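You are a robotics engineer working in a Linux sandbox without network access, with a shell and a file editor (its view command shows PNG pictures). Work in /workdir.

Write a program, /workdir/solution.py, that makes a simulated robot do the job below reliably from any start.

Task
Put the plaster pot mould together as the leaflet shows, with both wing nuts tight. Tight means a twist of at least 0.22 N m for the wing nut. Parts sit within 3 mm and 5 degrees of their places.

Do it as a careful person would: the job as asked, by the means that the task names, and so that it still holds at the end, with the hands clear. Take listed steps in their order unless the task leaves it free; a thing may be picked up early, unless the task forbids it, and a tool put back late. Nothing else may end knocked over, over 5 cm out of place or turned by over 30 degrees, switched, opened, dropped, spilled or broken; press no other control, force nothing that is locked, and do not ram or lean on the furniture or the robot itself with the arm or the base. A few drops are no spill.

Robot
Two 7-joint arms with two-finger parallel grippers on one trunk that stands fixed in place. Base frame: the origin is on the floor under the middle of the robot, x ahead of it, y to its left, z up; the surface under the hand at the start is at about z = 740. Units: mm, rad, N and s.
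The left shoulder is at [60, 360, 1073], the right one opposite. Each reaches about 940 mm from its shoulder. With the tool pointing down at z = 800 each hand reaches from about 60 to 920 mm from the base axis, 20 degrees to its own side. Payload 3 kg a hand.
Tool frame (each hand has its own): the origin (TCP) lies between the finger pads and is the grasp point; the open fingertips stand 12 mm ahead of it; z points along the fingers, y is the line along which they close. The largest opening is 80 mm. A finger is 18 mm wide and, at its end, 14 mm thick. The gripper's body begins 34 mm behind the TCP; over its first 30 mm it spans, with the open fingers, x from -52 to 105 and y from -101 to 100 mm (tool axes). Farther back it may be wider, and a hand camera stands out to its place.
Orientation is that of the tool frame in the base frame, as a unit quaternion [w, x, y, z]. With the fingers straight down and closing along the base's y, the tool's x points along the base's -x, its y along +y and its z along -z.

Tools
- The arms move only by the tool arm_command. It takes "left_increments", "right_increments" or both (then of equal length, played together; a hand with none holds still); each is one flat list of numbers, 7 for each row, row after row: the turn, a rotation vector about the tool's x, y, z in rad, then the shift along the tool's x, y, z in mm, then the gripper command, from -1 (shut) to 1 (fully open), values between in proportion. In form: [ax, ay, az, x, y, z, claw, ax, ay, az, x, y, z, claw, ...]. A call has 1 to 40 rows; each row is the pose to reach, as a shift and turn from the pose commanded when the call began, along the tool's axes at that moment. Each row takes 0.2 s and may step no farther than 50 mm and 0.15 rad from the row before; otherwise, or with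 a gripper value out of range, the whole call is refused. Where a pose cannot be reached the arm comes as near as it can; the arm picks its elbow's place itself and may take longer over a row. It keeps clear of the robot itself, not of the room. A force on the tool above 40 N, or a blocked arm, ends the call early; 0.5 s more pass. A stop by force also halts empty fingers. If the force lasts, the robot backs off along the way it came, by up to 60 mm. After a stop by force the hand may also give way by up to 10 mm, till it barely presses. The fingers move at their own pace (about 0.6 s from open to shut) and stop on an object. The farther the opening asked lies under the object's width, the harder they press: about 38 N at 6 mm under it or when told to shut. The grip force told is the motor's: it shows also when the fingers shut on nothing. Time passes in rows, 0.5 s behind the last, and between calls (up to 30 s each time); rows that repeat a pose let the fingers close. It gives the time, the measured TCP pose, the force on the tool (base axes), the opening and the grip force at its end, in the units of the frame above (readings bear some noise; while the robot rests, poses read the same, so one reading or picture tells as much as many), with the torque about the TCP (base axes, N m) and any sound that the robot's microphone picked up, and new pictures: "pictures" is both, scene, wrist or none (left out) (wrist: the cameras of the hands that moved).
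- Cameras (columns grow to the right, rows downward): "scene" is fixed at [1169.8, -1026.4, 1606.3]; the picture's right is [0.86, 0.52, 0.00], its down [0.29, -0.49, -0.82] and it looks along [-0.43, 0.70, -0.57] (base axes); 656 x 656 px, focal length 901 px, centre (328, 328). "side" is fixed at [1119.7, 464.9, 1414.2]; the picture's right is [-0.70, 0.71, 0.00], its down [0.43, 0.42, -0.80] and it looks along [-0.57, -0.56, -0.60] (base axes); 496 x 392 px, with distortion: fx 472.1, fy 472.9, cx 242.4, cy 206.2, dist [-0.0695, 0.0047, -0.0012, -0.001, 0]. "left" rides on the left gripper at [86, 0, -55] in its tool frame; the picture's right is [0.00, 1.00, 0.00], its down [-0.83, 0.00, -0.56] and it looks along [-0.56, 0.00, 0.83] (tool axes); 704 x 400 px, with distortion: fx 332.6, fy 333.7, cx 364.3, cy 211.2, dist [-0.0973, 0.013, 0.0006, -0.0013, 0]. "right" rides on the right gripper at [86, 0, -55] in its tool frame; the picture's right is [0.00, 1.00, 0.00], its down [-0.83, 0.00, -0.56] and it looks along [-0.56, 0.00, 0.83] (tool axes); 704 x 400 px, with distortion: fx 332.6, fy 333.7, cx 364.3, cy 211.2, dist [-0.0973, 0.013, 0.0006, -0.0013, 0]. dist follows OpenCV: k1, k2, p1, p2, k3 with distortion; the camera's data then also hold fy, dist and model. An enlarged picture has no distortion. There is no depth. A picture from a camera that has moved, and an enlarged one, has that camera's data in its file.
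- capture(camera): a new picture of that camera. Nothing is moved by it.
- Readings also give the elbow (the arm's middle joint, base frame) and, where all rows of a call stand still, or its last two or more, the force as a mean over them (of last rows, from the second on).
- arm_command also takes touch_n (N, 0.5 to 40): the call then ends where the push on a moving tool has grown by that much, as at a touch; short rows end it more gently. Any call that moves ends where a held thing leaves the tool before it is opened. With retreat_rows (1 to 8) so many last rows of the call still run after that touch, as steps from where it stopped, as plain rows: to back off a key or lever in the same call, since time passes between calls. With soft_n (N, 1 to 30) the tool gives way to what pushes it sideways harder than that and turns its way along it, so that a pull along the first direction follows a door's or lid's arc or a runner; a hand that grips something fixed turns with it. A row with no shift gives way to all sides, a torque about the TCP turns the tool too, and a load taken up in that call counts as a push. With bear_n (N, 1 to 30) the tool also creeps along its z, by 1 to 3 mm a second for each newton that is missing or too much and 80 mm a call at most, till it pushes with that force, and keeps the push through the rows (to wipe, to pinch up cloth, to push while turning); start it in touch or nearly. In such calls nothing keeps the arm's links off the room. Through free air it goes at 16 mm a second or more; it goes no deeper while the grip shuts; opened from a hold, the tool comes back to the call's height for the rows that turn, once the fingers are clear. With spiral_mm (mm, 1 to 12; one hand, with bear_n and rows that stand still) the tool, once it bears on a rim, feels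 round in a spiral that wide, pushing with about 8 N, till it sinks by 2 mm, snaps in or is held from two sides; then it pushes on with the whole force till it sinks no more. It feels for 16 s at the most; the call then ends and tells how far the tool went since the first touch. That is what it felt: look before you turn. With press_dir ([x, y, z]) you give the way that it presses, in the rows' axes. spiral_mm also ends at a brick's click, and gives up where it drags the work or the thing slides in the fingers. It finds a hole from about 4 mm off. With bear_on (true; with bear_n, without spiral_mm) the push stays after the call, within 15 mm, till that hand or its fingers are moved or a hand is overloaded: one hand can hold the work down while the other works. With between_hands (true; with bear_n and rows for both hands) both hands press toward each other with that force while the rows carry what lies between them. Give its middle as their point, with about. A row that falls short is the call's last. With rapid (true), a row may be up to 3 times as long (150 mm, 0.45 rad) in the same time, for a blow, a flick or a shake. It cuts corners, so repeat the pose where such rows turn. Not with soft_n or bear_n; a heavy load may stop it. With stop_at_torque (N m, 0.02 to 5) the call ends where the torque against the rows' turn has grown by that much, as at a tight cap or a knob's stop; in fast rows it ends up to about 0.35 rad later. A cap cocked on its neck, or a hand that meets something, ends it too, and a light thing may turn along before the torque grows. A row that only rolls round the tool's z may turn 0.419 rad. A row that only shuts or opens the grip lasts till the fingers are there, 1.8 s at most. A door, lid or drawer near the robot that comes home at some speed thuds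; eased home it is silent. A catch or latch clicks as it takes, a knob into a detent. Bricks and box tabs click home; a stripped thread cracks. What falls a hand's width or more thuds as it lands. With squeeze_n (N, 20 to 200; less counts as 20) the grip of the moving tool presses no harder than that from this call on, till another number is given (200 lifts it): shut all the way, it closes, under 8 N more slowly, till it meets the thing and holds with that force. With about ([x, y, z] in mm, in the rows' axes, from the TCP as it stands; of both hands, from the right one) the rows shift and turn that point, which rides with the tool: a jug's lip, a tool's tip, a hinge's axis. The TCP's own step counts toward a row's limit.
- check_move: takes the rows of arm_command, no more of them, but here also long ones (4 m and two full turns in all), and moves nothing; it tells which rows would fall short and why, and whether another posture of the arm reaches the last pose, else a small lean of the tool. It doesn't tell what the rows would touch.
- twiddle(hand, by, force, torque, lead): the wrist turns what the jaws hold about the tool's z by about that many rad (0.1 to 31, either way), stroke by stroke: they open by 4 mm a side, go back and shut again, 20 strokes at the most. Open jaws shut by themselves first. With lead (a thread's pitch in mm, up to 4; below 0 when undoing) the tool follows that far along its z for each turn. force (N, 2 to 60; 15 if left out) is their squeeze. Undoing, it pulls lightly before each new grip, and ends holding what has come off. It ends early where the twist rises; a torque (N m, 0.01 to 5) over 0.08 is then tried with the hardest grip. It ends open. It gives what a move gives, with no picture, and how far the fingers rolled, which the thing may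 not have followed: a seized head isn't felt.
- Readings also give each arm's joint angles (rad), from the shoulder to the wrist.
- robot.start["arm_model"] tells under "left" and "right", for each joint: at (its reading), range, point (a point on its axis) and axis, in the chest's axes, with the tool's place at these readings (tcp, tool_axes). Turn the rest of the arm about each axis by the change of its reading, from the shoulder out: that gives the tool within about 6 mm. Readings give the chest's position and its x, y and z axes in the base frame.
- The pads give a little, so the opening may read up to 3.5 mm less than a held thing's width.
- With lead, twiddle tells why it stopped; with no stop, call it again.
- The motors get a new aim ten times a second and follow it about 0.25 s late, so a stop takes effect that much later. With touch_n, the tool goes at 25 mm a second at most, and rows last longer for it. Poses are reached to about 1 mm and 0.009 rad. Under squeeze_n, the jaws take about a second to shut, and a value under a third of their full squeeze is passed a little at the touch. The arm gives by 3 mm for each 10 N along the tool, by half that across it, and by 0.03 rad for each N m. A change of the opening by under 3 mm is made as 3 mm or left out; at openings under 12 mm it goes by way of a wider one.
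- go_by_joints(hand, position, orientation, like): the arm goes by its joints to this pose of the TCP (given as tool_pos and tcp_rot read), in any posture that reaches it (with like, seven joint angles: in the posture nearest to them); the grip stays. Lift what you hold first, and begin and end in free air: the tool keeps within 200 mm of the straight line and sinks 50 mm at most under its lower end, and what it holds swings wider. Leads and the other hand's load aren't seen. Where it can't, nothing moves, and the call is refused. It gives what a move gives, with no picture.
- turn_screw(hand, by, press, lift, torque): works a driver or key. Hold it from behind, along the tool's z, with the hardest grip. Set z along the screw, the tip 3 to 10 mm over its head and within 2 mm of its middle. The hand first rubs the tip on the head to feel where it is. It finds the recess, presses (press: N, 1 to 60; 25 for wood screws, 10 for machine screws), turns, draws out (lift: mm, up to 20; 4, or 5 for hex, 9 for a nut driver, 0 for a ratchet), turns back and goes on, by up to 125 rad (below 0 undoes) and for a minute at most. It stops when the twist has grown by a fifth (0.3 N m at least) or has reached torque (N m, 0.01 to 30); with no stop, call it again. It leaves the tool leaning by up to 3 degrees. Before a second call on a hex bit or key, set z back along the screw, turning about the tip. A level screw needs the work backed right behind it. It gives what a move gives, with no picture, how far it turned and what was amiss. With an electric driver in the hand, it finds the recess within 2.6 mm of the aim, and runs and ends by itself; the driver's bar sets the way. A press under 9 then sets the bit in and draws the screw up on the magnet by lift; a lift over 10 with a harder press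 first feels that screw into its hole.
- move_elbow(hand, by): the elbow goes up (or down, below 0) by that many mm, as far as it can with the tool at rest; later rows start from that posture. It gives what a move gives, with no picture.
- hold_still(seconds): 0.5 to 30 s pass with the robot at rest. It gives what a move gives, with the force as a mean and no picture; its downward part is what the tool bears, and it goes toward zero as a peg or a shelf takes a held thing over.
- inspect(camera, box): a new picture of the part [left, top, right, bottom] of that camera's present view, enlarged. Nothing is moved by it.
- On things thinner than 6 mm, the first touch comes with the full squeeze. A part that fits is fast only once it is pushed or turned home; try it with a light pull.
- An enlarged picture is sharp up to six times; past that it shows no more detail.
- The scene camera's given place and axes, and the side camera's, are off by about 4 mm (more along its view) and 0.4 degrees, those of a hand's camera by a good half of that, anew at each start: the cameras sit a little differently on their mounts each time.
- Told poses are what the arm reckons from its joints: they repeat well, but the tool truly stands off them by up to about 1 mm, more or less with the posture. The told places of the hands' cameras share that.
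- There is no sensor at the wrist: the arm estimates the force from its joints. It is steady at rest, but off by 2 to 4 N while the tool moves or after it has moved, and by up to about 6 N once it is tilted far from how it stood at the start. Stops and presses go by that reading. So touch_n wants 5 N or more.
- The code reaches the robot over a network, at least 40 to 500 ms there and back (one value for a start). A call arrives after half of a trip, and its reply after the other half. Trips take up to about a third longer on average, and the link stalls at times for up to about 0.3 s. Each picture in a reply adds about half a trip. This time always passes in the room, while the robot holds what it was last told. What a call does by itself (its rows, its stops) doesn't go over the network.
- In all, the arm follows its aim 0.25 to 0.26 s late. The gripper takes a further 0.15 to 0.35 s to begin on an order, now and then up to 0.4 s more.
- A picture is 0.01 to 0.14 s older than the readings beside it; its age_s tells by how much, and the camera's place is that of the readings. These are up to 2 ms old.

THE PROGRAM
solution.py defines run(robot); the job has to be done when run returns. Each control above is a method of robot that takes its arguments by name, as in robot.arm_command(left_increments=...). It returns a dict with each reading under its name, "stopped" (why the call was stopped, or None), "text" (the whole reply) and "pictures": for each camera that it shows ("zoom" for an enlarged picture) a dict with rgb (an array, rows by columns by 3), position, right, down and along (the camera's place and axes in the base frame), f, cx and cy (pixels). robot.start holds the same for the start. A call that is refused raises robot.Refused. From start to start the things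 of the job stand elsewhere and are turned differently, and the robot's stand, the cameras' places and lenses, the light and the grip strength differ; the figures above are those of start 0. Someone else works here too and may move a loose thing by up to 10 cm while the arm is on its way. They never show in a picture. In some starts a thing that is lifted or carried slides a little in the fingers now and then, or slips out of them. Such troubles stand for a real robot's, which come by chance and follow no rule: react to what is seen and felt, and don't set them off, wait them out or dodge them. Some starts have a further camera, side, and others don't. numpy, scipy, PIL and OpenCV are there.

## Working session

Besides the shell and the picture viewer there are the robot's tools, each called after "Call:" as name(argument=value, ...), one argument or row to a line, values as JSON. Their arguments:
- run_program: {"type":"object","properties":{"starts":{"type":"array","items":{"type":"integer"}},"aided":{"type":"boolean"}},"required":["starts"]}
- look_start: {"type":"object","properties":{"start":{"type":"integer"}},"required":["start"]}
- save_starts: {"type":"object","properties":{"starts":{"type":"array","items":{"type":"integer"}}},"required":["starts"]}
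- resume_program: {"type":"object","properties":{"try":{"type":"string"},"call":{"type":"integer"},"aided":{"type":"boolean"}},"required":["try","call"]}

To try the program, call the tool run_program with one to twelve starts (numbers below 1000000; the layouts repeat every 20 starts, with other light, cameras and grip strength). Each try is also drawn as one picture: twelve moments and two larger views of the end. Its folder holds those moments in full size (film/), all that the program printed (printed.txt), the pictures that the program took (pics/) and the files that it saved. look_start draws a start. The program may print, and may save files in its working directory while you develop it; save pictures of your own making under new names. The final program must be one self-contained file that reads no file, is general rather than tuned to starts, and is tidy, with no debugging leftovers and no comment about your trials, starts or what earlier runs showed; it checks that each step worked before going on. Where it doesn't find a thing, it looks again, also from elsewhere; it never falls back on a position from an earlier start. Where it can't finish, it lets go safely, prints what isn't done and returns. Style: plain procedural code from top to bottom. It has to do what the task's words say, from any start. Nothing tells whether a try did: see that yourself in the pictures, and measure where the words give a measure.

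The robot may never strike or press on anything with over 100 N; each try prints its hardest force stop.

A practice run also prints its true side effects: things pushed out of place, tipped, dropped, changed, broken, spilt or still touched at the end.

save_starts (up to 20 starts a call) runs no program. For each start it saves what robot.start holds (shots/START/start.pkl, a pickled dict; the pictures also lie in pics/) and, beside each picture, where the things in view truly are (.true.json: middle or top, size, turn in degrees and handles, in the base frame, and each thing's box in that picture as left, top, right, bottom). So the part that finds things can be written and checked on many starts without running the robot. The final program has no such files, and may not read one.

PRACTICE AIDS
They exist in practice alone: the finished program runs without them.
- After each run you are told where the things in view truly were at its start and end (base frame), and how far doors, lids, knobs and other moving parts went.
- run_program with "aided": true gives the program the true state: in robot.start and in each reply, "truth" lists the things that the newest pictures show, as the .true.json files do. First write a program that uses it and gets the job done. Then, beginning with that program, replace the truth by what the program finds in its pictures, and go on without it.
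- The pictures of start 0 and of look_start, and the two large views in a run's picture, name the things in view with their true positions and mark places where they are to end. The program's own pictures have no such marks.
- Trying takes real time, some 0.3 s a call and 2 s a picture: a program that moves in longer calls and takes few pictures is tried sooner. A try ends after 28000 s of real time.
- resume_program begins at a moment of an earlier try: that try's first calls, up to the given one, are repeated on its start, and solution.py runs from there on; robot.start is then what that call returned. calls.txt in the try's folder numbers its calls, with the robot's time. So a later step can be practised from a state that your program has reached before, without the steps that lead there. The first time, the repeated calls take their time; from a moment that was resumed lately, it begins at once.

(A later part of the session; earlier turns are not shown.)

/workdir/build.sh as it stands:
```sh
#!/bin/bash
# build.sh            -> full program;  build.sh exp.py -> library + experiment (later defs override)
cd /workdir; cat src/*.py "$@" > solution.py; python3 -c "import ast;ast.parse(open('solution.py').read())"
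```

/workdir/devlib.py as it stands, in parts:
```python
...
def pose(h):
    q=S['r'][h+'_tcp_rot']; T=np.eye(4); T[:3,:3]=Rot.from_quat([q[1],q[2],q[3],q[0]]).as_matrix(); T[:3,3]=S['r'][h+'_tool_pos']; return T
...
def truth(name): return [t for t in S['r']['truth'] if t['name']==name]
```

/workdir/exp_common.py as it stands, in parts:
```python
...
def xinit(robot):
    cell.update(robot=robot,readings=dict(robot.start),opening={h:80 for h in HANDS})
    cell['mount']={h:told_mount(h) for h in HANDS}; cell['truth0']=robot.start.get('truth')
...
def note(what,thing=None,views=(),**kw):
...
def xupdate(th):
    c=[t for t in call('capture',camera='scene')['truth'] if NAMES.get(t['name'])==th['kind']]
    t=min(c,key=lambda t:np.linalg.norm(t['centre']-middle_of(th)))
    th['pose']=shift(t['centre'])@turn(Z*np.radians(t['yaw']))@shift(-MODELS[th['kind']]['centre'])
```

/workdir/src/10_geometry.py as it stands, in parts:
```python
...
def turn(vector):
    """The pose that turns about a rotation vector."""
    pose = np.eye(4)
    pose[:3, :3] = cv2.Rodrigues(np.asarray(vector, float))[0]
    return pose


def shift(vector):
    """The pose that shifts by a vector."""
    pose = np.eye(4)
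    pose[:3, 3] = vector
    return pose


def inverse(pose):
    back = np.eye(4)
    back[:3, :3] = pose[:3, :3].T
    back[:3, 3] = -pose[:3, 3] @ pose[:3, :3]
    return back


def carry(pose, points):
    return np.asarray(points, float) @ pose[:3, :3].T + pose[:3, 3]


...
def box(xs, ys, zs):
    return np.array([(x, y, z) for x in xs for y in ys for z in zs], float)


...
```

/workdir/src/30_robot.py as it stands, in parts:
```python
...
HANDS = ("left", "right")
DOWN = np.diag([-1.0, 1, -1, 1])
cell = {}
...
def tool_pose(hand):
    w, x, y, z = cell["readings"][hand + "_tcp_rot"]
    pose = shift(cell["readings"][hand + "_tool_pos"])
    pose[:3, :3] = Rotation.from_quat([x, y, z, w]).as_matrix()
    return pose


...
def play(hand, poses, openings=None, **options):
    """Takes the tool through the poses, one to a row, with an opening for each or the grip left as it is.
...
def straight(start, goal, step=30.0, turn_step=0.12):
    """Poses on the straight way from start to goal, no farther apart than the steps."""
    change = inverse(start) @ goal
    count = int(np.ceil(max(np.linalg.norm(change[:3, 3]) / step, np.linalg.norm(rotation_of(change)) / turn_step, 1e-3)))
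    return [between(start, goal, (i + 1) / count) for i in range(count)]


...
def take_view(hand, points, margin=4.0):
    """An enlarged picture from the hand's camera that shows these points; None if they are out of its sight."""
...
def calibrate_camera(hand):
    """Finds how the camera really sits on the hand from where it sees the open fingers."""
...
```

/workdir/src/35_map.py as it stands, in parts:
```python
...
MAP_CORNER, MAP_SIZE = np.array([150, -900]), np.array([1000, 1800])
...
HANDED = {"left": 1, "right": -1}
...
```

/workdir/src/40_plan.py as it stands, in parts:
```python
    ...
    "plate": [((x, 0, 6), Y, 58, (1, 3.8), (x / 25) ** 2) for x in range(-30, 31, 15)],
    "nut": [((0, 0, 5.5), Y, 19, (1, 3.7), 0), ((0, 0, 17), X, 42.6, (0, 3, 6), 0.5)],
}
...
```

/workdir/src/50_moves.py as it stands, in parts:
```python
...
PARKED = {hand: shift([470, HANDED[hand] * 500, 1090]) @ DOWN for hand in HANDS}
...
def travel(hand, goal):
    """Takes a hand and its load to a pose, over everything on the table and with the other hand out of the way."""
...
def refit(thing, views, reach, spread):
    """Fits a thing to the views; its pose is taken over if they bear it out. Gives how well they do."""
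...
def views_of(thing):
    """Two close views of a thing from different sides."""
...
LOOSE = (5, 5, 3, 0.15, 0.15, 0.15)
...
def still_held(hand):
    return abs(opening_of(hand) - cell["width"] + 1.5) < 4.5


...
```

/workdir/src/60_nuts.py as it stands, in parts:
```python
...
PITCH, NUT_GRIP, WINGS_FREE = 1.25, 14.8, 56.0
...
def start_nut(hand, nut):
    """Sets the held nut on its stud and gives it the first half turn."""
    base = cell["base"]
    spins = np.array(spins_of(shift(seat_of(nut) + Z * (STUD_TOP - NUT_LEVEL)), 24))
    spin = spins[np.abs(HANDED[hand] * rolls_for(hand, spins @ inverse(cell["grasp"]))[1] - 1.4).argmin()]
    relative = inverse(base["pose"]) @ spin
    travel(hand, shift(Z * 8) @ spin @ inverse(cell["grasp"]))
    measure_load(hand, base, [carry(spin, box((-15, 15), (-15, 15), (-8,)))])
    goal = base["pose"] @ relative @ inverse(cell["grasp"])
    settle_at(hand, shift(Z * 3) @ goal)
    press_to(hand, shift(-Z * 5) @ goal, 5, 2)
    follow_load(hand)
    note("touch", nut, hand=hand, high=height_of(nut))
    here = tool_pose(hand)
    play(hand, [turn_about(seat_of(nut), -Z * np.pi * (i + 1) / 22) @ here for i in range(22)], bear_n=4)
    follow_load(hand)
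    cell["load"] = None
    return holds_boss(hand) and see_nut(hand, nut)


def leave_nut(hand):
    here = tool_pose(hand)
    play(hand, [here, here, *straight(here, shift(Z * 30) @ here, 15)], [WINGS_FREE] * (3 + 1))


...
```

```bash
cd /workdir && cat exp_common.py exp2.py exp3.py offl.py t_plan.py; ls runs; ls runs/014*
```

```text
import pickle,time
np.set_printoptions(precision=2,suppress=True,linewidth=150)
NAMES={'mould base':'base','plaster foot piece':'foot','drain pin':'pin','plaster side piece':'side','pouring plate':'plate','wing nut':'nut'}
def xinit(robot):
    cell.update(robot=robot,readings=dict(robot.start),opening={h:80 for h in HANDS})
    cell['mount']={h:told_mount(h) for h in HANDS}; cell['truth0']=robot.start.get('truth')
def xtruth(kind):
    out=[]
    for t in cell['truth0']:
        if NAMES.get(t['name'])==kind:
            out.append(shift(t['centre'])@turn(Z*np.radians(t['yaw']))@shift(-MODELS[kind]['centre']))
    return out
def lookpose(hand,p,dist,R):
    c=R@cell['mount'][hand]; return shift(np.array(p)-c[:3,3]-c[:3,2]*dist)@R
def xsave(name,view,items=()):
    im=view['rgb'].copy()
    for m,T in items:
        for p in edges_in_view(m,T,view,[o for o in items if o[1] is not T],most=1500)[1]: cv2.circle(im,(int(round(p[0]*16)),int(round(p[1]*16))),8,(255,0,0),-1,cv2.LINE_AA,4)
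    cv2.imwrite(name+'.png',im[...,::-1])
    pickle.dump({k:v for k,v in view.items() if k!='smooth'},open(name+'.pkl','wb'))
def xlook(hand,kind,T,name,reach=4,others=(),**kw):
    m=MODELS[kind]; v=take_view(hand,carry(T,m['corners']),margin=8)
    T2,q=fit(m,T,[v],reach,others,**kw); xsave(name,v,[(m,T2)]); print(name,'q %.2f'%q,T2[:3,3],'lean %.1f'%np.degrees(lean_of(T2)),'yaw %.1f'%np.degrees(np.arctan2(T2[1,0],T2[0,0]))); return T2
def st(hand,msg=''):
    r=cell['readings']; print(msg,'p',np.array(r[hand+'_tool_pos']),'F',force_on(hand),'Tz',r[hand+'_wrist_torque'][2],'gap',opening_of(hand),'gf',r[hand+'_grip_force'],r['stopped'] or '', {k:v for k,v in r.items() if 'sound' in k or 'heard' in k})
def xthings(truth):
    things=[]; cell['clutter']=np.full(MAP_SIZE,TABLE,np.float32)
    for t in truth:
        k=NAMES.get(t['name']) or {'leaflet':'leaflet'}.get(t['name'])
        if t['name']=='ware board': k='block board' if t['size'][0]<210 else 'rail board'
        if t['name']=='tea towel':
            i,j=(np.array(t['centre'][:2])-MAP_CORNER).astype(int); cell['clutter'][i-100:i+100,j-80:j+80]=798
        if k:
            R=turn(Z*np.radians(t['yaw']))@turn(X*np.radians(t['tilt'] if t['tilt']>20 else 0))
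            things.append({'kind':k,'pose':shift(t['centre'])@R@shift(-MODELS[k]['centre'])})
    cell['things']=things; cell.setdefault('grips',{})
def xdesc(m):
    a,b=m['start']@m['grip'],m['end']@m['grip']; L=lambda T:np.degrees(np.arccos(np.clip(-T[2,2],-1,1)))*np.sign(T[2,0]+1e-9)
    return 'c %.1f %s w%.0f g%s pitch %.0f>%.0f roll %.1f>%.1f %s %s lean %.0f'%(m['cost'],m['hand'][0],m['width'],m['grip'][:3,3].round(),L(a),L(b),*rolls_for(m['hand'],np.array([a,b]))[1],'FINAL' if m['final'] else 'stop',m['end'][:3,3].round(),np.degrees(lean_of(m['end'])))
def note(what,thing=None,views=(),**kw):
    n=cell['n']=cell.get('n',0)+1; s='%d %s'%(n,what)
    if thing:
        T=thing['pose']; s+=' %s %s yaw %.1f lean %.1f'%(thing['kind'],T[:3,3],np.degrees(np.arctan2(T[1,0],T[0,0])),np.degrees(lean_of(T)))
        for k,v in enumerate(views):
            if v: xsave('n%03d_%d_%s'%(n,k,thing['kind']),v,[(MODELS[thing['kind']],T)],neighbours_of(thing))
    h=kw.pop('hand',None)
    if h: r=cell['readings']; s+=' p %s F %s Tz %.2f gap %.1f'%(np.array(r[h+'_tool_pos']),force_on(h),r[h+'_wrist_torque'][2],opening_of(h))
    print(s,*['%s %s'%(k,np.round(v,2) if isinstance(v,(float,np.ndarray)) else v) for k,v in kw.items()])
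def xsave(name,view,items=(),others=()):
    im=view['rgb'].copy()
    for m,T in items:
        for p in edges_in_view(m,T,view,others,most=1500)[1]: cv2.circle(im,(int(round(p[0]*16)),int(round(p[1]*16))),8,(255,0,0),-1,cv2.LINE_AA,4)
    cv2.imwrite(name+'.png',im[...,::-1])
    pickle.dump({**{k:v for k,v in view.items() if k not in('smooth','blinds')},'blinds':[b[1] for b in view['blinds']],'pose':items[0][1] if items else None},open(name+'.pkl','wb'))
def xresume(robot):
    pics={h:robot.capture(camera=h) for h in (*HANDS,'scene')}
    robot.start.update(robot.hold_still(seconds=0.5)); robot.start['pictures']={h:pics[h]['pictures'][h] for h in HANDS}
    xinit(robot); seen={}
    for p in pics.values():
        for t in p.get('truth',[]): seen[(t['name'],tuple(t['centre']))]=t
    xthings(list(seen.values())); cell.update(load=None,busy=None)
def xupdate(th):
    c=[t for t in call('capture',camera='scene')['truth'] if NAMES.get(t['name'])==th['kind']]
    t=min(c,key=lambda t:np.linalg.norm(t['centre']-middle_of(th)))
    th['pose']=shift(t['centre'])@turn(Z*np.radians(t['yaw']))@shift(-MODELS[th['kind']]['centre'])
def run(robot):
    xinit(robot); xthings(robot.start['truth']); cell.update(load=None,busy=None)
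    for h in HANDS:
        travel(h,shift([620,HANDED[h]*330,1050])@DOWN@turn(Y*.44)); print('cal %.2f'%calibrate_camera(h)); travel(h,PARKED[h])
    base=[t for t in cell['things'] if t['kind']=='base'][0]
    v=views_of(base); note('base',base,v,q=refit(base,v,4,(5,5,3,.005,.005,.05)))
    foot=[t for t in cell['things'] if t['kind']=='foot'][0]
    for kind,places in PLACES.items():
        for th,place in zip([t for t in cell['things'] if t['kind']==kind],places):
            if kind=='nut': return
            v=views_of(th); note('seen',th,v,q=refit(th,v,4,LOOSE))
            m=first_within_reach(plan_moves(th,likenesses(kind,base['pose']@place))); print(xdesc(m)); h=m['hand']
            if not take(th,m,v): print('take failed'); return
            target=foot if kind in('pin','side') else base
            rel=inverse(target['pose'])@m['end']
            up={'foot':14,'pin':18,'side':14,'plate':30}[kind]
            out=rel@shift(Y*(4 if kind=='side' else 0))
            travel(h,shift(Z*(up+30))@target['pose']@out@inverse(cell['grasp']))
            near=[carry(m['end'],box((-25,25),(-25,25),(0,))) ]
            measure_load(h,target,near)
            settle_at(h,shift(Z*up)@target['pose']@out@inverse(cell['grasp']))
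            measure_load(h,target,near)
            goal=target['pose']@rel@inverse(cell['grasp'])
            if kind=='side': settle_at(h,shift(Z*7)@target['pose']@rel@shift(Y*.7)@inverse(cell['grasp']))
            else: settle_at(h,shift(Z*(up-4))@goal)
            note('over',hand=h)
            s=glide(h,shift(-Z*3)@goal,3,touch_n=7); note('touch',hand=h,high=tool_pose(h)[:3,3]-goal[:3,3],s=s)
            if tool_pose(h)[2,3]-goal[2,3]>1.5:
                r=call('arm_command',**{h+'_increments':rows_through(h,[tool_pose(h)]*2)},bear_n=10,spiral_mm=3,press_dir=[float(x) for x in -tool_pose(h)[2,:3]])
                note('spiral',hand=h,high=tool_pose(h)[:3,3]-goal[:3,3],s=r['stopped']); print(r['text'][-300:])
            follow_load(h); let_go(h)
            v=views_of(th); q=refit(th,v,3,LOOSE); note('placed',th,v,q=q); refit(base,v,2,(2,2,1,.005,.005,.02)); note('base',base); print('   off',(inverse(base['pose']@place)@th['pose'])[:3,3])
def steps(h,th,limit):
    for stroke in range(4):
        way,op=regrip_way(h,th); play(h,way,op); start=way[-1]; out=[]; hit=False
        for i in range(15):
            if room_to_turn(h)<.4: break
            r=call('arm_command',**{h+'_increments':[0,0,.07,0,0,0,-1,0,0,.14,0,0,0,-1,0,0,.2,0,0,0,-1]},stop_at_torque=limit); out.append('%.2f%s/%.1f'%(r[h+'_wrist_torque'][2],'S' if r['stopped'] else '',opening_of(h)))
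            if r['stopped'] or r[h+'_wrist_torque'][2]>limit: hit=True; break
        a=note_turn(h,th,start,3); print('  steps %.2f'%a,*out,[(k,r[k]) for k in r if 'joint' not in k and not k.startswith(('left','right','chest')) and k not in('text','truth','pictures','t')])
        see_nut(h,th,(0,.2,.4,.6))
        if hit: break
def run(robot):
    xresume(robot); h='right'; cell['busy']=h
    if np.linalg.norm(tool_pose(h)[:3,3]-[600,0,980])>200: print('diverged'); return
    travel(h,shift([620,HANDED[h]*330,1050])@DOWN@turn(Y*.44)); print('cal %.2f'%calibrate_camera(h),opening_of(h),cell['mount'][h][:3,3])
    base=cell['base']=[t for t in cell['things'] if t['kind']=='base'][0]; plate=[t for t in cell['things'] if t['kind']=='plate'][0]
    v=views_of(base); note('base',base,v,q=refit(base,v,3,(5,5,3,.005,.005,.05)))
    nuts=[t for t in cell['things'] if t['kind']=='nut']
    for th,place in zip(nuts,PLACES['nut']):
        for attempt in range(3):
            xupdate(th); v=views_of(th); note('seen',th,v,q=refit(th,v,4,LOOSE))
            m=first_within_reach([m for m in plan_moves(th,spins_of(shift(Z*8)@base['pose']@place,24)) if m['hand']==h]); print(xdesc(m))
            if take(th,m,v): break
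        else: print('take failed'); return
        th['place']=place
        if not start_nut(h,th) or not run_down(h,th,0.5): print('failed'); leave_nut(h); return
        if th is nuts[0]: leave_nut(h)
    steps(h,nuts[1],.5); leave_nut(h)
    for th in (nuts[0],nuts[1],nuts[0]):
        if not reach_nut(h,th): print('lost'); return
        steps(h,th,.6); leave_nut(h)
    v=views_of(base); note('base',base,v,q=refit(base,v,3,(5,5,3,.005,.005,.05))); note('plate',plate,v,q=refit(plate,v,2,(5,5,3,.05,.05,.05)))
"""offline helpers: load library, build things from truth"""
import glob,json,pickle,time,sys
src=''.join(open(f).read() for f in sorted(glob.glob('/workdir/src/*.py')))
exec(src); exec(open('/workdir/exp_common.py').read())
def load_truth(n):
    out={}
    for f in glob.glob(f'/workdir/shots/{n}/pics/*.true.json'):
        t=json.load(open(f)); t=t if isinstance(t,list) else t.get('things',t)
        for x in t: out[(x['name'],tuple(x['centre']))]=x
    return list(out.values())
def loadview(f):
    p=pickle.load(open(f,'rb')); v=dict(p); v['smooth']=cv2.GaussianBlur(p['rgb'].astype(np.float32),(0,0),0.9); v['blinds']=[(FINGER,b) for b in p['blinds']]; return v
exec(open('/workdir/offl.py').read())
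for n in map(int,sys.argv[1:]):
    xthings(load_truth(n)); B=[t for t in cell['things'] if t['kind']=='base'][0]['pose']; print('== start',n)
    for kind,places in PLACES.items():
        free=list(places)
        for th in [t for t in cell['things'] if t['kind']==kind]:
            for leg in range(4):
                goals=[g for p in free for g in (spins_of(B@p,24) if kind=='nut' else likenesses(kind,B@p))]
                if kind=='nut': goals=[shift(Z*10)@g for g in goals]
                t0=time.time(); mv=plan_moves(th,goals)
                if not mv: print(kind,'NO PLAN',th['pose'][:3,3]); break
                m=mv[0]; print(kind,'%.1fs'%(time.time()-t0),xdesc(m)); th['pose']=m['end']
                if m['final']:
                    free.pop(int(np.argmin([np.linalg.norm(carry(B@p,MODELS[kind]['centre'])-carry(m['end'],MODELS[kind]['centre'])) for p in free]))); break
002_start2
003_start0
004_start5
005_start19
006_start0
006_start1
006_start2
006_start3
006_start4
006_start5
006_start6
006_start7
006_start8
006_start9
007_start5
008_start5
009_start5
010_start5
011_start5
012_start5
013_start5
014_start5
calls.txt
film
film.png
n001_0_base.pkl
n001_0_base.png
n001_1_base.pkl
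n001_1_base.png
n002_0_nut.pkl
n002_0_nut.png
n002_1_nut.pkl
n002_1_nut.png
n003_0_nut.pkl
n003_0_nut.png
n003_1_nut.pkl
n003_1_nut.png
n004_0_nut.pkl
n004_0_nut.png
n006_0_nut.pkl
n006_0_nut.png
n007_0_base.pkl
n007_0_base.png
pics
printed.txt
solution.py
```

```bash
cd /workdir && cat runs/014_start5/printed.txt; tail -30 runs/014_start5/calls.txt | cut -c1-260
```

```text
cal 0.85 77.7 [ 86.06   0.49 -56.55]
1 base base [650.11  59.38 739.76] yaw -37.5 lean 0.2 q 0.78
2 seen nut [ 653.68 -189.38  748.07] yaw -105.1 lean 0.4 q 0.48
c 2.2 r w19 g[ 0.  0. 17.] pitch -0>-0 roll -0.2>-0.7 FINAL [587. 108. 848.] lean 0
3 seen nut [ 575.27 -241.43  747.92] yaw -110.6 lean 0.4 q 0.54
c 2.1 r w19 g[ 0.  0. 17.] pitch 0>-0 roll -0.2>-0.7 FINAL [587. 108. 848.] lean 0
4 hover nut [ 575.07 -241.49  748.39] yaw -111.2 lean 0.3
5 gripped p [ 574.8 -241.5  764.9] F [0.9 0.3 0.6] Tz 0.03 gap 16.6 short 0.36 width 19.0
6 load nut [ 576.28 -191.99  864.39] yaw -97.2 lean 0.4 q 0.11
7 target base [650.01  58.75 739.72] yaw -37.3 lean 0.2 q 0.64
8 touch nut [587.23 107.33 843.99] yaw -14.8 lean 0.3 p [587.3 107.2 860.5] F [ 0.4 -0.3 -0.3] Tz -0.07 gap 0.0 high 4.1
failed
200 331.1 s capture
201 333.9 s arm_command
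202 334.0 s inspect
203 338.1 s arm_command
204 338.1 s inspect
205 339.7 s check_move
206 344.1 s arm_command
207 344.2 s inspect
208 344.3 s capture
209 347.2 s arm_command
210 347.3 s inspect
211 351.3 s arm_command
212 351.4 s inspect
213 353.0 s check_move
214 357.2 s arm_command
215 357.2 s inspect
216 358.5 s arm_command
217 359.5 s arm_command
218 360.4 s arm_command
219 363.0 s arm_command
220 364.4 s arm_command
221 365.6 s arm_command
222 367.3 s arm_command
223 367.3 s inspect
224 374.2 s arm_command
225 375.2 s arm_command
226 376.2 s arm_command
227 377.7 s arm_command
228 382.7 s arm_command
229 384.9 s arm_command
```

View /workdir/runs/014_start5/film.png

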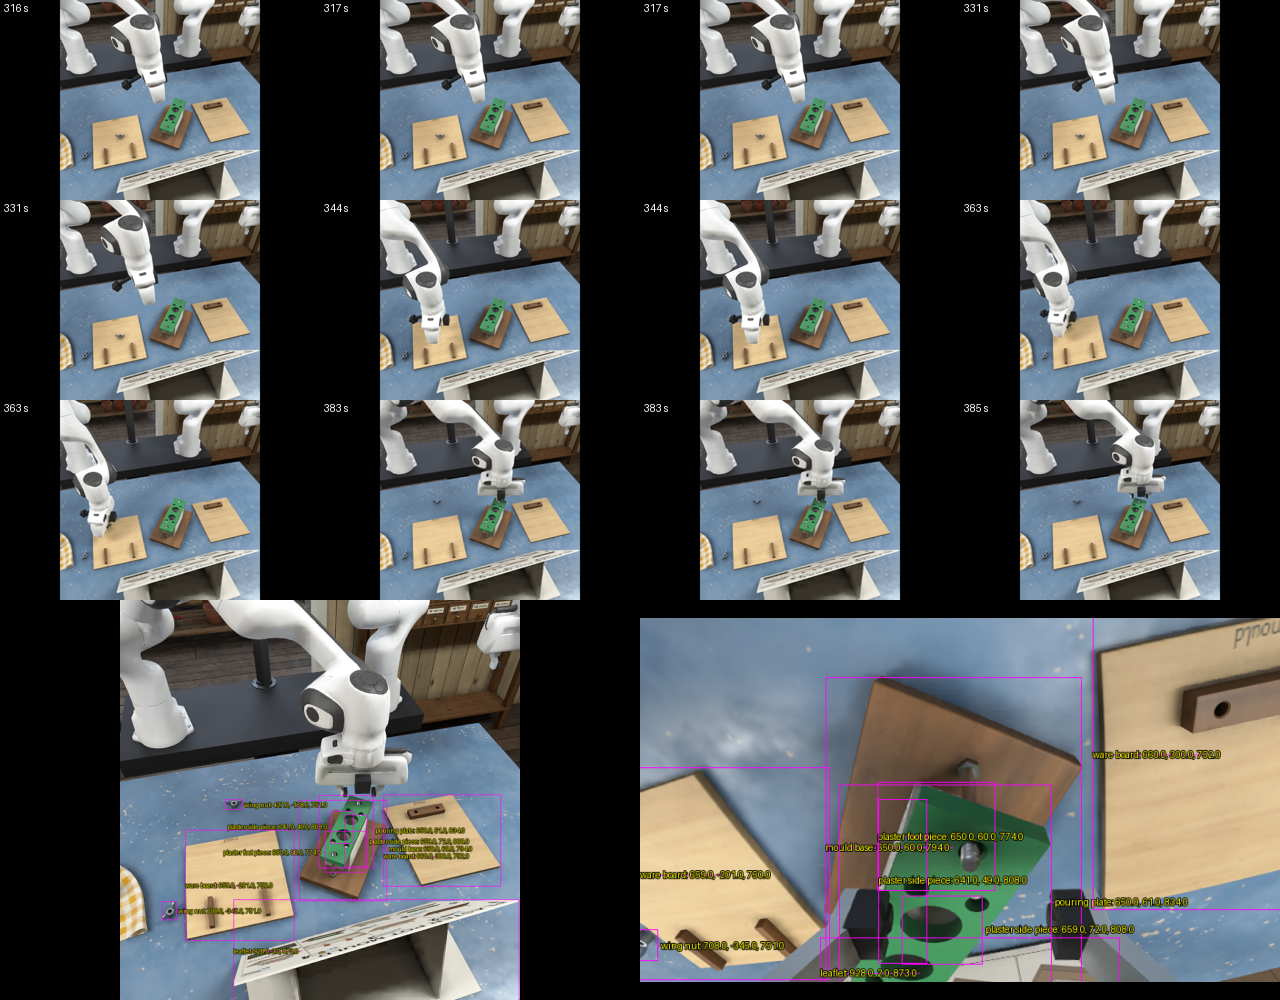

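```bash
cd /workdir && python3 - <<'E'
s=open('src/40_plan.py').read()
s=s.replace('"nut": [((0, 0, 5.5), Y, 19, (1, 3.7), 0),','"nut": [((0, 0, 5.5), Y, 19, (3.2,), 0),')
open('src/40_plan.py','w').write(s)
s=open('src/60_nuts.py').read()
s=s.replace("""    travel(hand, shift(Z * 8) @ spin @ inverse(cell["grasp"]))
""","""    if not travel(hand, shift(Z * 8) @ spin @ inverse(cell["grasp"])) or not still_held(hand):
        cell["load"] = None
        return False
""")
s=s.replace("""    play(hand, [here, here, *straight(here, shift(Z * 30) @ here, 15)], [WINGS_FREE] * (3 + 1))""","""    way = [here, here, *straight(here, shift(Z * 30) @ here, 15)]
    play(hand, way, [WINGS_FREE] * len(way))""")
open('src/60_nuts.py','w').write(s)
s=open('exp3.py').read()
s=s.replace("xupdate(th); v=views_of(th); note('seen',th,v,q=refit(th,v,4,LOOSE))","xupdate(th); v=views_of(th); note('seen',th,v,q=refit(th,v,4,LOOSE)); th['pose']=shift(Z*(749 if th['pose'][2,3]>745 else 740)-Z*th['pose'][2,3])@th['pose']")
s=s.replace("nuts=[t for t in cell['things'] if t['kind']=='nut']","nuts=[t for t in cell['things'] if t['kind']=='nut'][::-1]")
open('exp3.py','w').write(s)
E
./build.sh exp_common.py exp3.py; grep -n "joints allow" runs/013_start5/printed.txt | head -2
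```

```text
(no output)
```

Call:
resume_program(
  try="008_start5",
  call=188,
  aided=true,
)

```text
start 5: the program ran to its end; ended at 374 s after 35 calls; force stops 0; side effects: none; picture: runs/015_start5/film.png
truly, at the start (base frame, mm): mould base middle [650.0, 60.0, 794.0], turned -37.0 degrees; plaster foot piece middle [655.0, 300.0, 763.0], turned -90.0 degrees; drain pin middle [541.0, 337.0, 764.0], turned -172.0 degrees; plaster side piece middle [757.0, 290.0, 775.0], turned -100.0 degrees; drain pin middle [608.0, 390.0, 764.0], turned 58.0 degrees; plaster side piece middle [552.0, -301.0, 775.0], turned -117.0 degrees; pouring plate middle [734.0, -203.0, 767.0], turned -91.0 degrees; wing nut middle [653.0, -188.0, 760.0], turned -105.0 degrees; wing nut middle [708.0, -345.0, 751.0], turned 145.0 degrees; ware board middle [660.0, 300.0, 752.0], turned -90.0 degrees; ware board middle [659.0, -201.0, 750.0], turned -91.0 degrees
truly, at the end (base frame, mm): mould base middle [650.0, 60.0, 794.0], turned -37.0 degrees; plaster foot piece middle [650.0, 60.0, 774.0], turned 143.0 degrees; plaster side piece middle [659.0, 72.0, 808.0], turned -37.0 degrees; plaster side piece middle [641.0, 49.0, 808.0], turned 143.0 degrees; pouring plate middle [650.0, 61.0, 834.0], turned 143.0 degrees; wing nut middle [653.0, -188.0, 760.0], turned -105.0 degrees; wing nut middle [660.0, -362.0, 748.0], turned 124.0 degrees; ware board middle [659.0, -201.0, 750.0], turned -91.0 degrees; tea towel middle [633.0, -504.0, 758.0], its own corners [[626.0, -491.0, 741.0], [580.0, -596.0, 745.0], [589.0, -589.0, 754.0], [741.0, -428.0, 741.0]], 30% lying open; leaflet middle [928.0, 2.0, 873.0], turned -88.0 degrees; ware board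 middle [660.0, 300.0, 752.0], turned -90.0 degrees
cal 0.84 77.7 [ 86.06   0.49 -56.55]
1 base base [650.32  59.37 739.94] yaw -37.6 lean 0.1 q 0.77
2 seen nut [ 707.53 -346.13  739.36] yaw 144.7 lean 0.4 q 0.58
c 1.7 r w19 g[ 0.  0. 15.] pitch 0>-0 roll 1.4>-0.7 FINAL [587. 108. 848.] lean 0
3 seen nut [ 677.85 -341.05  739.49] yaw 142.2 lean 0.3 q 0.65
c 4.7 r w19 g[ 0.  0. 15.] pitch 0>-0 roll 1.5>-0.7 FINAL [587. 108. 848.] lean 0
4 hover nut [ 677.77 -340.48  739.75] yaw 142.0 lean 0.4
5 gripped p [ 678. -341.  754.] F [ 1.   0.1 -1.1] Tz -0.07 gap 17.0 short 0.66 width 19.0
failed
```

```bash
cd /workdir
ls runs/006_start0; cat dimfit.py | head -20; cat montage.py; python3 - <<'E'
import pickle
p=pickle.load(open('/workdir/runs/006_start0/survey_left0.pkl','rb')); print(type(p), {k:(v.shape if hasattr(v,'shape') else v) for k,v in p.items()})
s=pickle.load(open('/workdir/shots/0/start.pkl','rb')); print(s.keys()); print({k:{kk:(vv.shape if hasattr(vv,'shape') else vv) for kk,vv in v.items()} for k,v in s['pictures'].items()})
E
```

```text
calls.txt
film
film.png
finger_left0.pkl
finger_left1.pkl
finger_right0.pkl
finger_right1.pkl
pics
printed.txt
solution.py
survey_left0.pkl
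survey_left1.pkl
survey_left2.pkl
survey_left3.pkl
survey_right0.pkl
survey_right1.pkl
survey_right2.pkl
survey_right3.pkl
import pickle,sys,time
for f in ('10_geometry','20_vision'): exec(open(f'/workdir/src/{f}.py').read())
from montage import montage
def loadview(f):
    p=pickle.load(open(f,'rb')); C=np.eye(4); C[:3,:3]=Rotation.from_matrix(np.stack([p['right'],p['down'],p['along']],1)).as_matrix(); C[:3,3]=p['position']
    v=make_view(p,C); v['raw']=p; return v
def draw(model,pose,view,others=(),im=None,col=(255,0,0)):
    im=view['rgb'].copy() if im is None else im
    _,px,n,l=edges_in_view(model,pose,view,others,most=3000)
    for p in px: cv2.circle(im,(int(round(p[0]*16)),int(round(p[1]*16))),8,col,-1,cv2.LINE_AA,4)
    return im
def natch(p,x,y,z): return lathe([(p['nr0'],z),(p['nr1'],z+p['nh'])],x,y,16)
def foot(p): return make_model([box((-58,58),(-29,29),(0,p['h']))]+[natch(p,x,y,p['h']) for x in(-p['nx'],p['nx']) for y in(-p['ny'],p['ny'])],
    [c for x in(-p['hx'],p['hx']) for c in (lathe([(p['r'],8),(p['r'],p['h']-p['c'])],x),lathe([(p['r'],p['h']-p['c']),(p['R'],p['h'])],x))])
def half(prof,x): 
    c=lathe(prof,x); return c[c[:,1]>-1e-6]
def side(p): return make_model([box((-58,58),(0,p['w']),(0,p['h']))]+[natch(p,x,p['ny'],p['h']) for x in(-p['nx'],p['nx'])],[half([(p['r0'],0),(p['r1'],p['h'])],x) for x in(-p['hx'],p['hx'])])
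def plate(p): return make_model([box((-96,96),(-29,29),(0,p['h']))],[lathe([(p['R'],0),(p['R'],p['h'])],x) for x in(-p['hx'],p['hx'])]+[lathe([(p['nr'],0),(p['nr'],p['h'])],x,y) for x in(-p['nx'],p['nx']) for y in(-p['ny'],p['ny'])]+
    [c for x in(-p['sx'],p['sx']) for c in (lathe([(p['r'],0),(p['r'],p['h']-p['c'])],x),lathe([(p['r'],p['h']-p['c']),(p['r2'],p['h'])],x))])
def base(p): return make_model([box((-110,110),(-p['w'],p['w']),(0,p['h']))]+[s for k in(-1,1) for s in (lathe([(p['sr'],p['h']),(p['sr'],p['sh'])],k*p['sx'],sides=16),lathe([(p['pr'],p['h']),(p['pr'],p['h']+p['ph']-1),(p['pr2'],p['h']+p['ph'])],k*p['px'],sides=16),lathe([(p['hr'],p['h']),(p['hr'],p['h']+p['hh'])],k*p['sx'],sides=6))],spacing=4)
import sys,pickle
from PIL import Image
def montage(ims,cols,out,scale=1.0):
    ims=[Image.fromarray(i) if not isinstance(i,Image.Image) else i for i in ims]
    ims=[i.resize((int(i.width*scale),int(i.height*scale)),Image.LANCZOS) if scale!=1 else i for i in ims]
    w=max(i.width for i in ims);h=max(i.height for i in ims)
    im=Image.new('RGB',(w*cols,h*((len(ims)+cols-1)//cols)))
    for k,i in enumerate(ims): im.paste(i,((k%cols)*w,(k//cols)*h))
    im.save(out)
if __name__=='__main__':
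    out,cols,scale=sys.argv[1],int(sys.argv[2]),float(sys.argv[3])
    montage([pickle.load(open(f,'rb'))['rgb'] if f.endswith('pkl') else Image.open(f).convert('RGB') for f in sys.argv[4:]],cols,out,scale)
<class 'dict'> {'position': (3,), 'right': (3,), 'down': (3,), 'along': (3,), 'f': 506.2, 'cx': 349.3, 'cy': 271.2, 'age_s': 0.04, 'rgb': (397, 704, 3), 'tool': {'left': array([[-9.04959694e-01,  1.51584538e-03, -4.25494600e-01,
         6.24800000e+02],
       [ 2.38775645e-03,  9.99996000e-01, -1.51584538e-03,
         4.00600000e+02],
       [ 4.25490600e-01, -2.38775645e-03, -9.04959694e-01,
         1.05060000e+03],
       [ 0.00000000e+00,  0.00000000e+00,  0.00000000e+00,
         1.00000000e+00]]), 'right': array([[-9.999980e-01, -1.999998e-03,  0.000000e+00,  4.994000e+02],
       [-1.999998e-03,  9.999980e-01,  0.000000e+00, -5.194000e+02],
       [-0.000000e+00,  0.000000e+00, -1.000000e+00,  1.090200e+03],
       [ 0.000000e+00,  0.000000e+00,  0.000000e+00,  1.000000e+00]])}, 'gap': {'left': 79.9, 'right': 79.9}, 'truth': [{'name': 'mould base', 'centre': [640.0, -78.0, 794.0], 'size': [220.0, 140.0, 108.0], 'yaw': -5.0, 'tilt': 0, 'foot_top_z': [740.0, 848.0]}, {'name': 'plaster foot piece', 'centre': [593.0, -438.0, 763.0], 'size': [116.0, 58.0, 28.0], 'yaw': -101.0, 'tilt': 0, 'foot_top_z': [749.0, 777.0]}, {'name': 'drain pin', 'centre': [487.0, -309.0, 764.0], 'size': [12.0, 12.0, 30.0], 'yaw': 93.0, 'tilt': 0, 'foot_top_z': [749.0, 779.0]}, {'name': 'plaster side piece', 'centre': [476.0, -396.0, 774.0], 'size': [116.0, 29.0, 52.0], 'yaw': 59.0, 'tilt': 10, 'foot_top_z': [740.0, 808.0]}, {'name': 'drain pin', 'centre': [549.0, -211.0, 746.0], 'size': [12.0, 12.0, 30.0], 'yaw': 6.0, 'tilt': 91, 'foot_top_z': [737.0, 755.0]}, {'name': 'plaster side piece',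 'centre': [760.0, 119.0, 754.0], 'size': [116.0, 29.0, 52.0], 'yaw': 94.0, 'tilt': 90, 'foot_top_z': [740.0, 769.0]}, {'name': 'pouring plate', 'centre': [515.0, 160.0, 767.0], 'size': [192.0, 58.0, 12.0], 'yaw': 90.0, 'tilt': 0, 'foot_top_z': [761.0, 773.0]}, {'name': 'wing nut', 'centre': [609.0, 124.0, 760.0], 'size': [43.0, 19.0, 22.0], 'yaw': -103.0, 'tilt': 0, 'foot_top_z': [749.0, 771.0]}, {'name': 'wing nut', 'centre': [593.0, 232.0, 760.0], 'size': [43.0, 19.0, 22.0], 'yaw': 133.0, 'tilt': 0, 'foot_top_z': [749.0, 771.0]}, {'name': 'tea towel', 'centre': [617.0, 454.0, 758.0], 'corners': [[695.0, 418.0, 748.0], [670.0, 546.0, 745.0], [534.0, 504.0, 743.0], [512.0, 342.0, 741.0]], 'top_z': 798.0, 'own_corners': [[624.0, 441.0, 741.0], [670.0, 546.0, 745.0], [661.0, 539.0, 754.0], [509.0, 378.0, 741.0]], 'lies_open': 0.3}, {'name': 'ware board', 'centre': [590.0, 160.0, 750.0], 'size': [220.0, 240.0, 21.0], 'yaw': 90.0, 'tilt': 0, 'foot_top_z': [740.0, 761.0]}, {'name': 'ware board', 'centre': [601.0, -340.0, 752.0], 'size': [200.0, 240.0, 24.0], 'yaw': 95.0, 'tilt': 0, 'foot_top_z': [740.0, 763.0]}, {'name': 'pink mailer left inner wall', 'centre': [840.0, 643.0, 741.0], 'handles': [[840.0, 619.0, 741.0]], 'moves': 'turns', 'axis': [-1.0, 0.0, 0.0], 'pivot': [840.0, 675.0, 741.0], 'now': 0.0, 'shut_open': [90.0, 0.0]}]}
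dict_keys(['stopped', 'text', 't', 'left_tool_pos', 'left_tcp_rot', 'left_wrist_force', 'left_wrist_torque', 'left_finger_gap', 'left_grip_force', 'left_joint angles', 'left_elbow', 'right_tool_pos', 'right_tcp_rot', 'right_wrist_force', 'right_wrist_torque', 'right_finger_gap', 'right_grip_force', 'right_joint angles', 'right_elbow', 'chest position', 'chest axes', 'pictures', 'arm_model'])
{'scene': {'position': (3,), 'right': (3,), 'down': (3,), 'along': (3,), 'f': 901.2, 'cx': 328.0, 'cy': 328.0, 'age_s': 0.031, 'rgb': (656, 656, 3)}, 'right': {'position': (3,), 'right': (3,), 'down': (3,), 'along': (3,), 'f': 332.6, 'cx': 364.3, 'cy': 211.2, 'fy': 333.7, 'dist': (5,), 'model': 'radial', 'age_s': 0.03, 'rgb': (400, 704, 3)}, 'left': {'position': (3,), 'right': (3,), 'down': (3,), 'along': (3,), 'f': 332.6, 'cx': 364.3, 'cy': 211.2, 'fy': 333.7, 'dist': (5,), 'model': 'radial', 'age_s': 0.055, 'rgb': (400, 704, 3)}, 'side': {'position': (3,), 'right': (3,), 'down': (3,), 'along': (3,), 'f': 472.1, 'cx': 242.4, 'cy': 206.2, 'fy': 472.9, 'dist': (5,), 'model': 'radial', 'age_s': 0.035, 'rgb': (392, 496, 3)}}
```

```bash
cd /workdir && python3 montage.py tmp/m.png 4 0.55 runs/006_start0/survey_left{0,1,2,3}.pkl runs/006_start0/survey_right{0,1,2,3}.pkl runs/006_start2/survey_left{0,1,2,3}.pkl runs/006_start2/survey_right{0,1,2,3}.pkl; python3 montage.py tmp/m2.png 5 0.45 $(for n in $(seq 0 19); do ls shots/$n/pics/*scene.png; done)
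```

```text
(no output)
```

View /workdir/tmp/m.png

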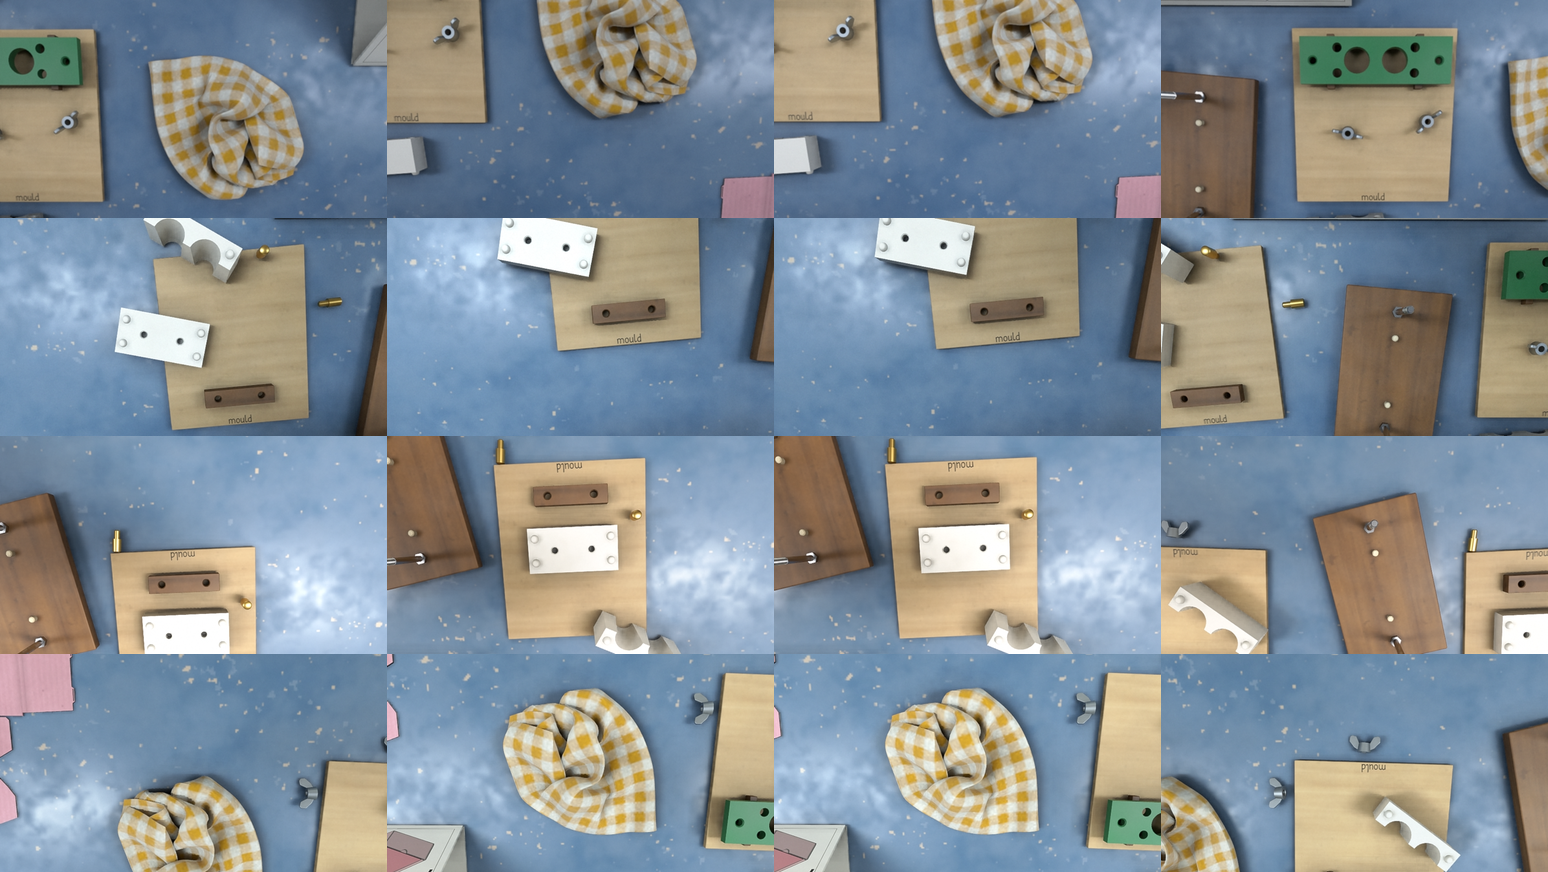

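View /workdir/tmp/m2.png

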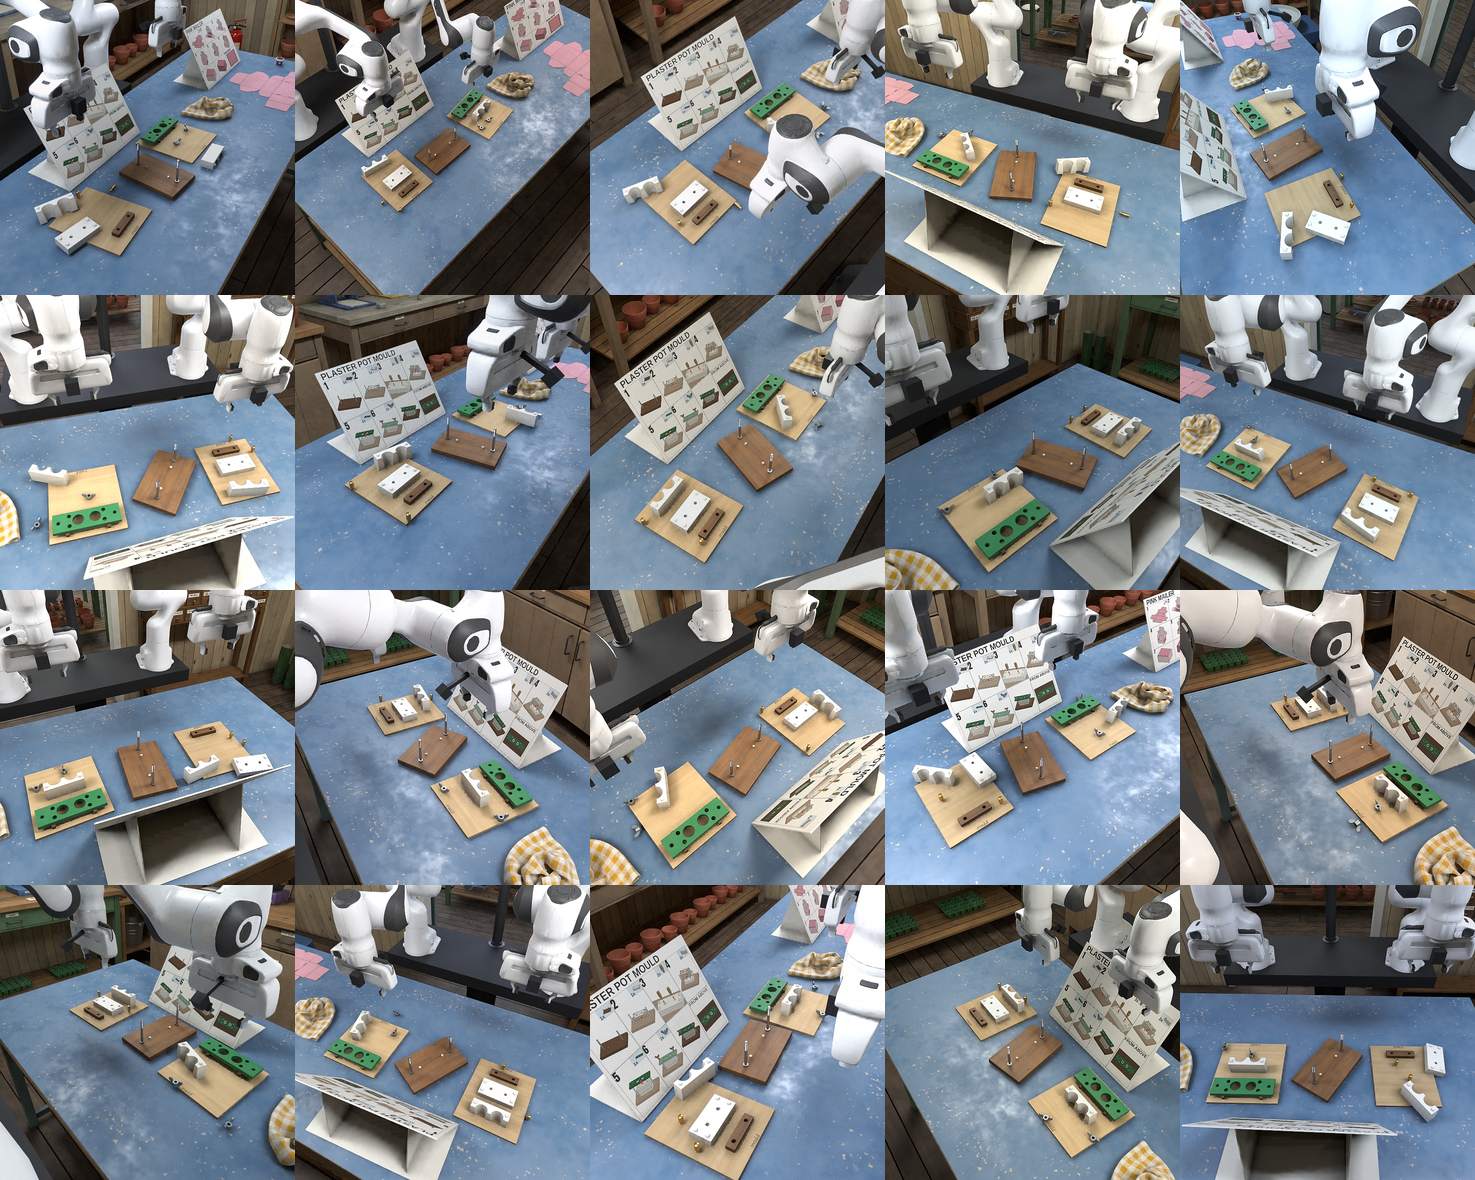

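```bash
cd /workdir && cat > src/55_survey.py <<'E'


# ---------------------------------------------------------------- surveying the table

SURVEY_ROWS = ((490, 0.44), (660, 0.35), (720, -0.05))
TILE = box((-0.72, 0.72), (-0.57, 0.24), (1,)) * 400


def survey_poses(hand, sideways=(420, 140)):
    """Tool poses high above the hand's half of the table, in the order of a round trip."""
    return [shift([x, HANDED[hand] * y, 1060]) @ DOWN @ turn(Y * pitch)
            for y, rows in zip(sideways, (SURVEY_ROWS, SURVEY_ROWS[::-1])) for x, pitch in rows]


def tile_from(hand, tool):
    """A wide view of the table from a tool pose."""
    cell["opening"][hand] = 80
    travel(hand, tool)
    return take_view(hand, carry(tool_pose(hand) @ cell["mount"][hand], TILE), margin=0)
E
cat > exp5.py <<'E'
def run(robot):
    xinit(robot); cell.update(load=None,busy='right',things=[],clutter=np.full(MAP_SIZE,1015,np.float32)); views=[]; truth={}
    for h in HANDS:
        P=survey_poses(h); cell['opening'][h]=80; travel(h,P[1]); q=calibrate_camera(h); out=[]
        for T in [P[1],P[0],*P[2:]] if 0 else P:
            v=tile_from(h,T); v['hand']=h; views.append(v); out.append(np.linalg.norm(tool_pose(h)[:3,3]-T[:3,3]))
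            for t in cell['readings'].get('truth',[]): truth[(t['name'],tuple(t.get('centre',())))]=t
        print('cal %.2f'%q,np.round(out))
    travel('right',PARKED['right'])
    pics={c:robot.capture(camera=c) for c in robot.start['pictures'] if c not in HANDS}
    for p in pics.values():
        for t in p.get('truth',[]): truth[(t['name'],tuple(t.get('centre',())))]=t
    pickle.dump({'views':[{**{k:x for k,x in v.items() if k not in('smooth','blinds')},'blinds':[b[1] for b in v['blinds']]} for v in views],'truth':list(truth.values()),'fixed':{c:p['pictures'][c] for c,p in pics.items()},'mount':cell['mount']},open('survey.pkl','wb'))
E
./build.sh exp_common.py exp5.py
```

```text
(no output)
```

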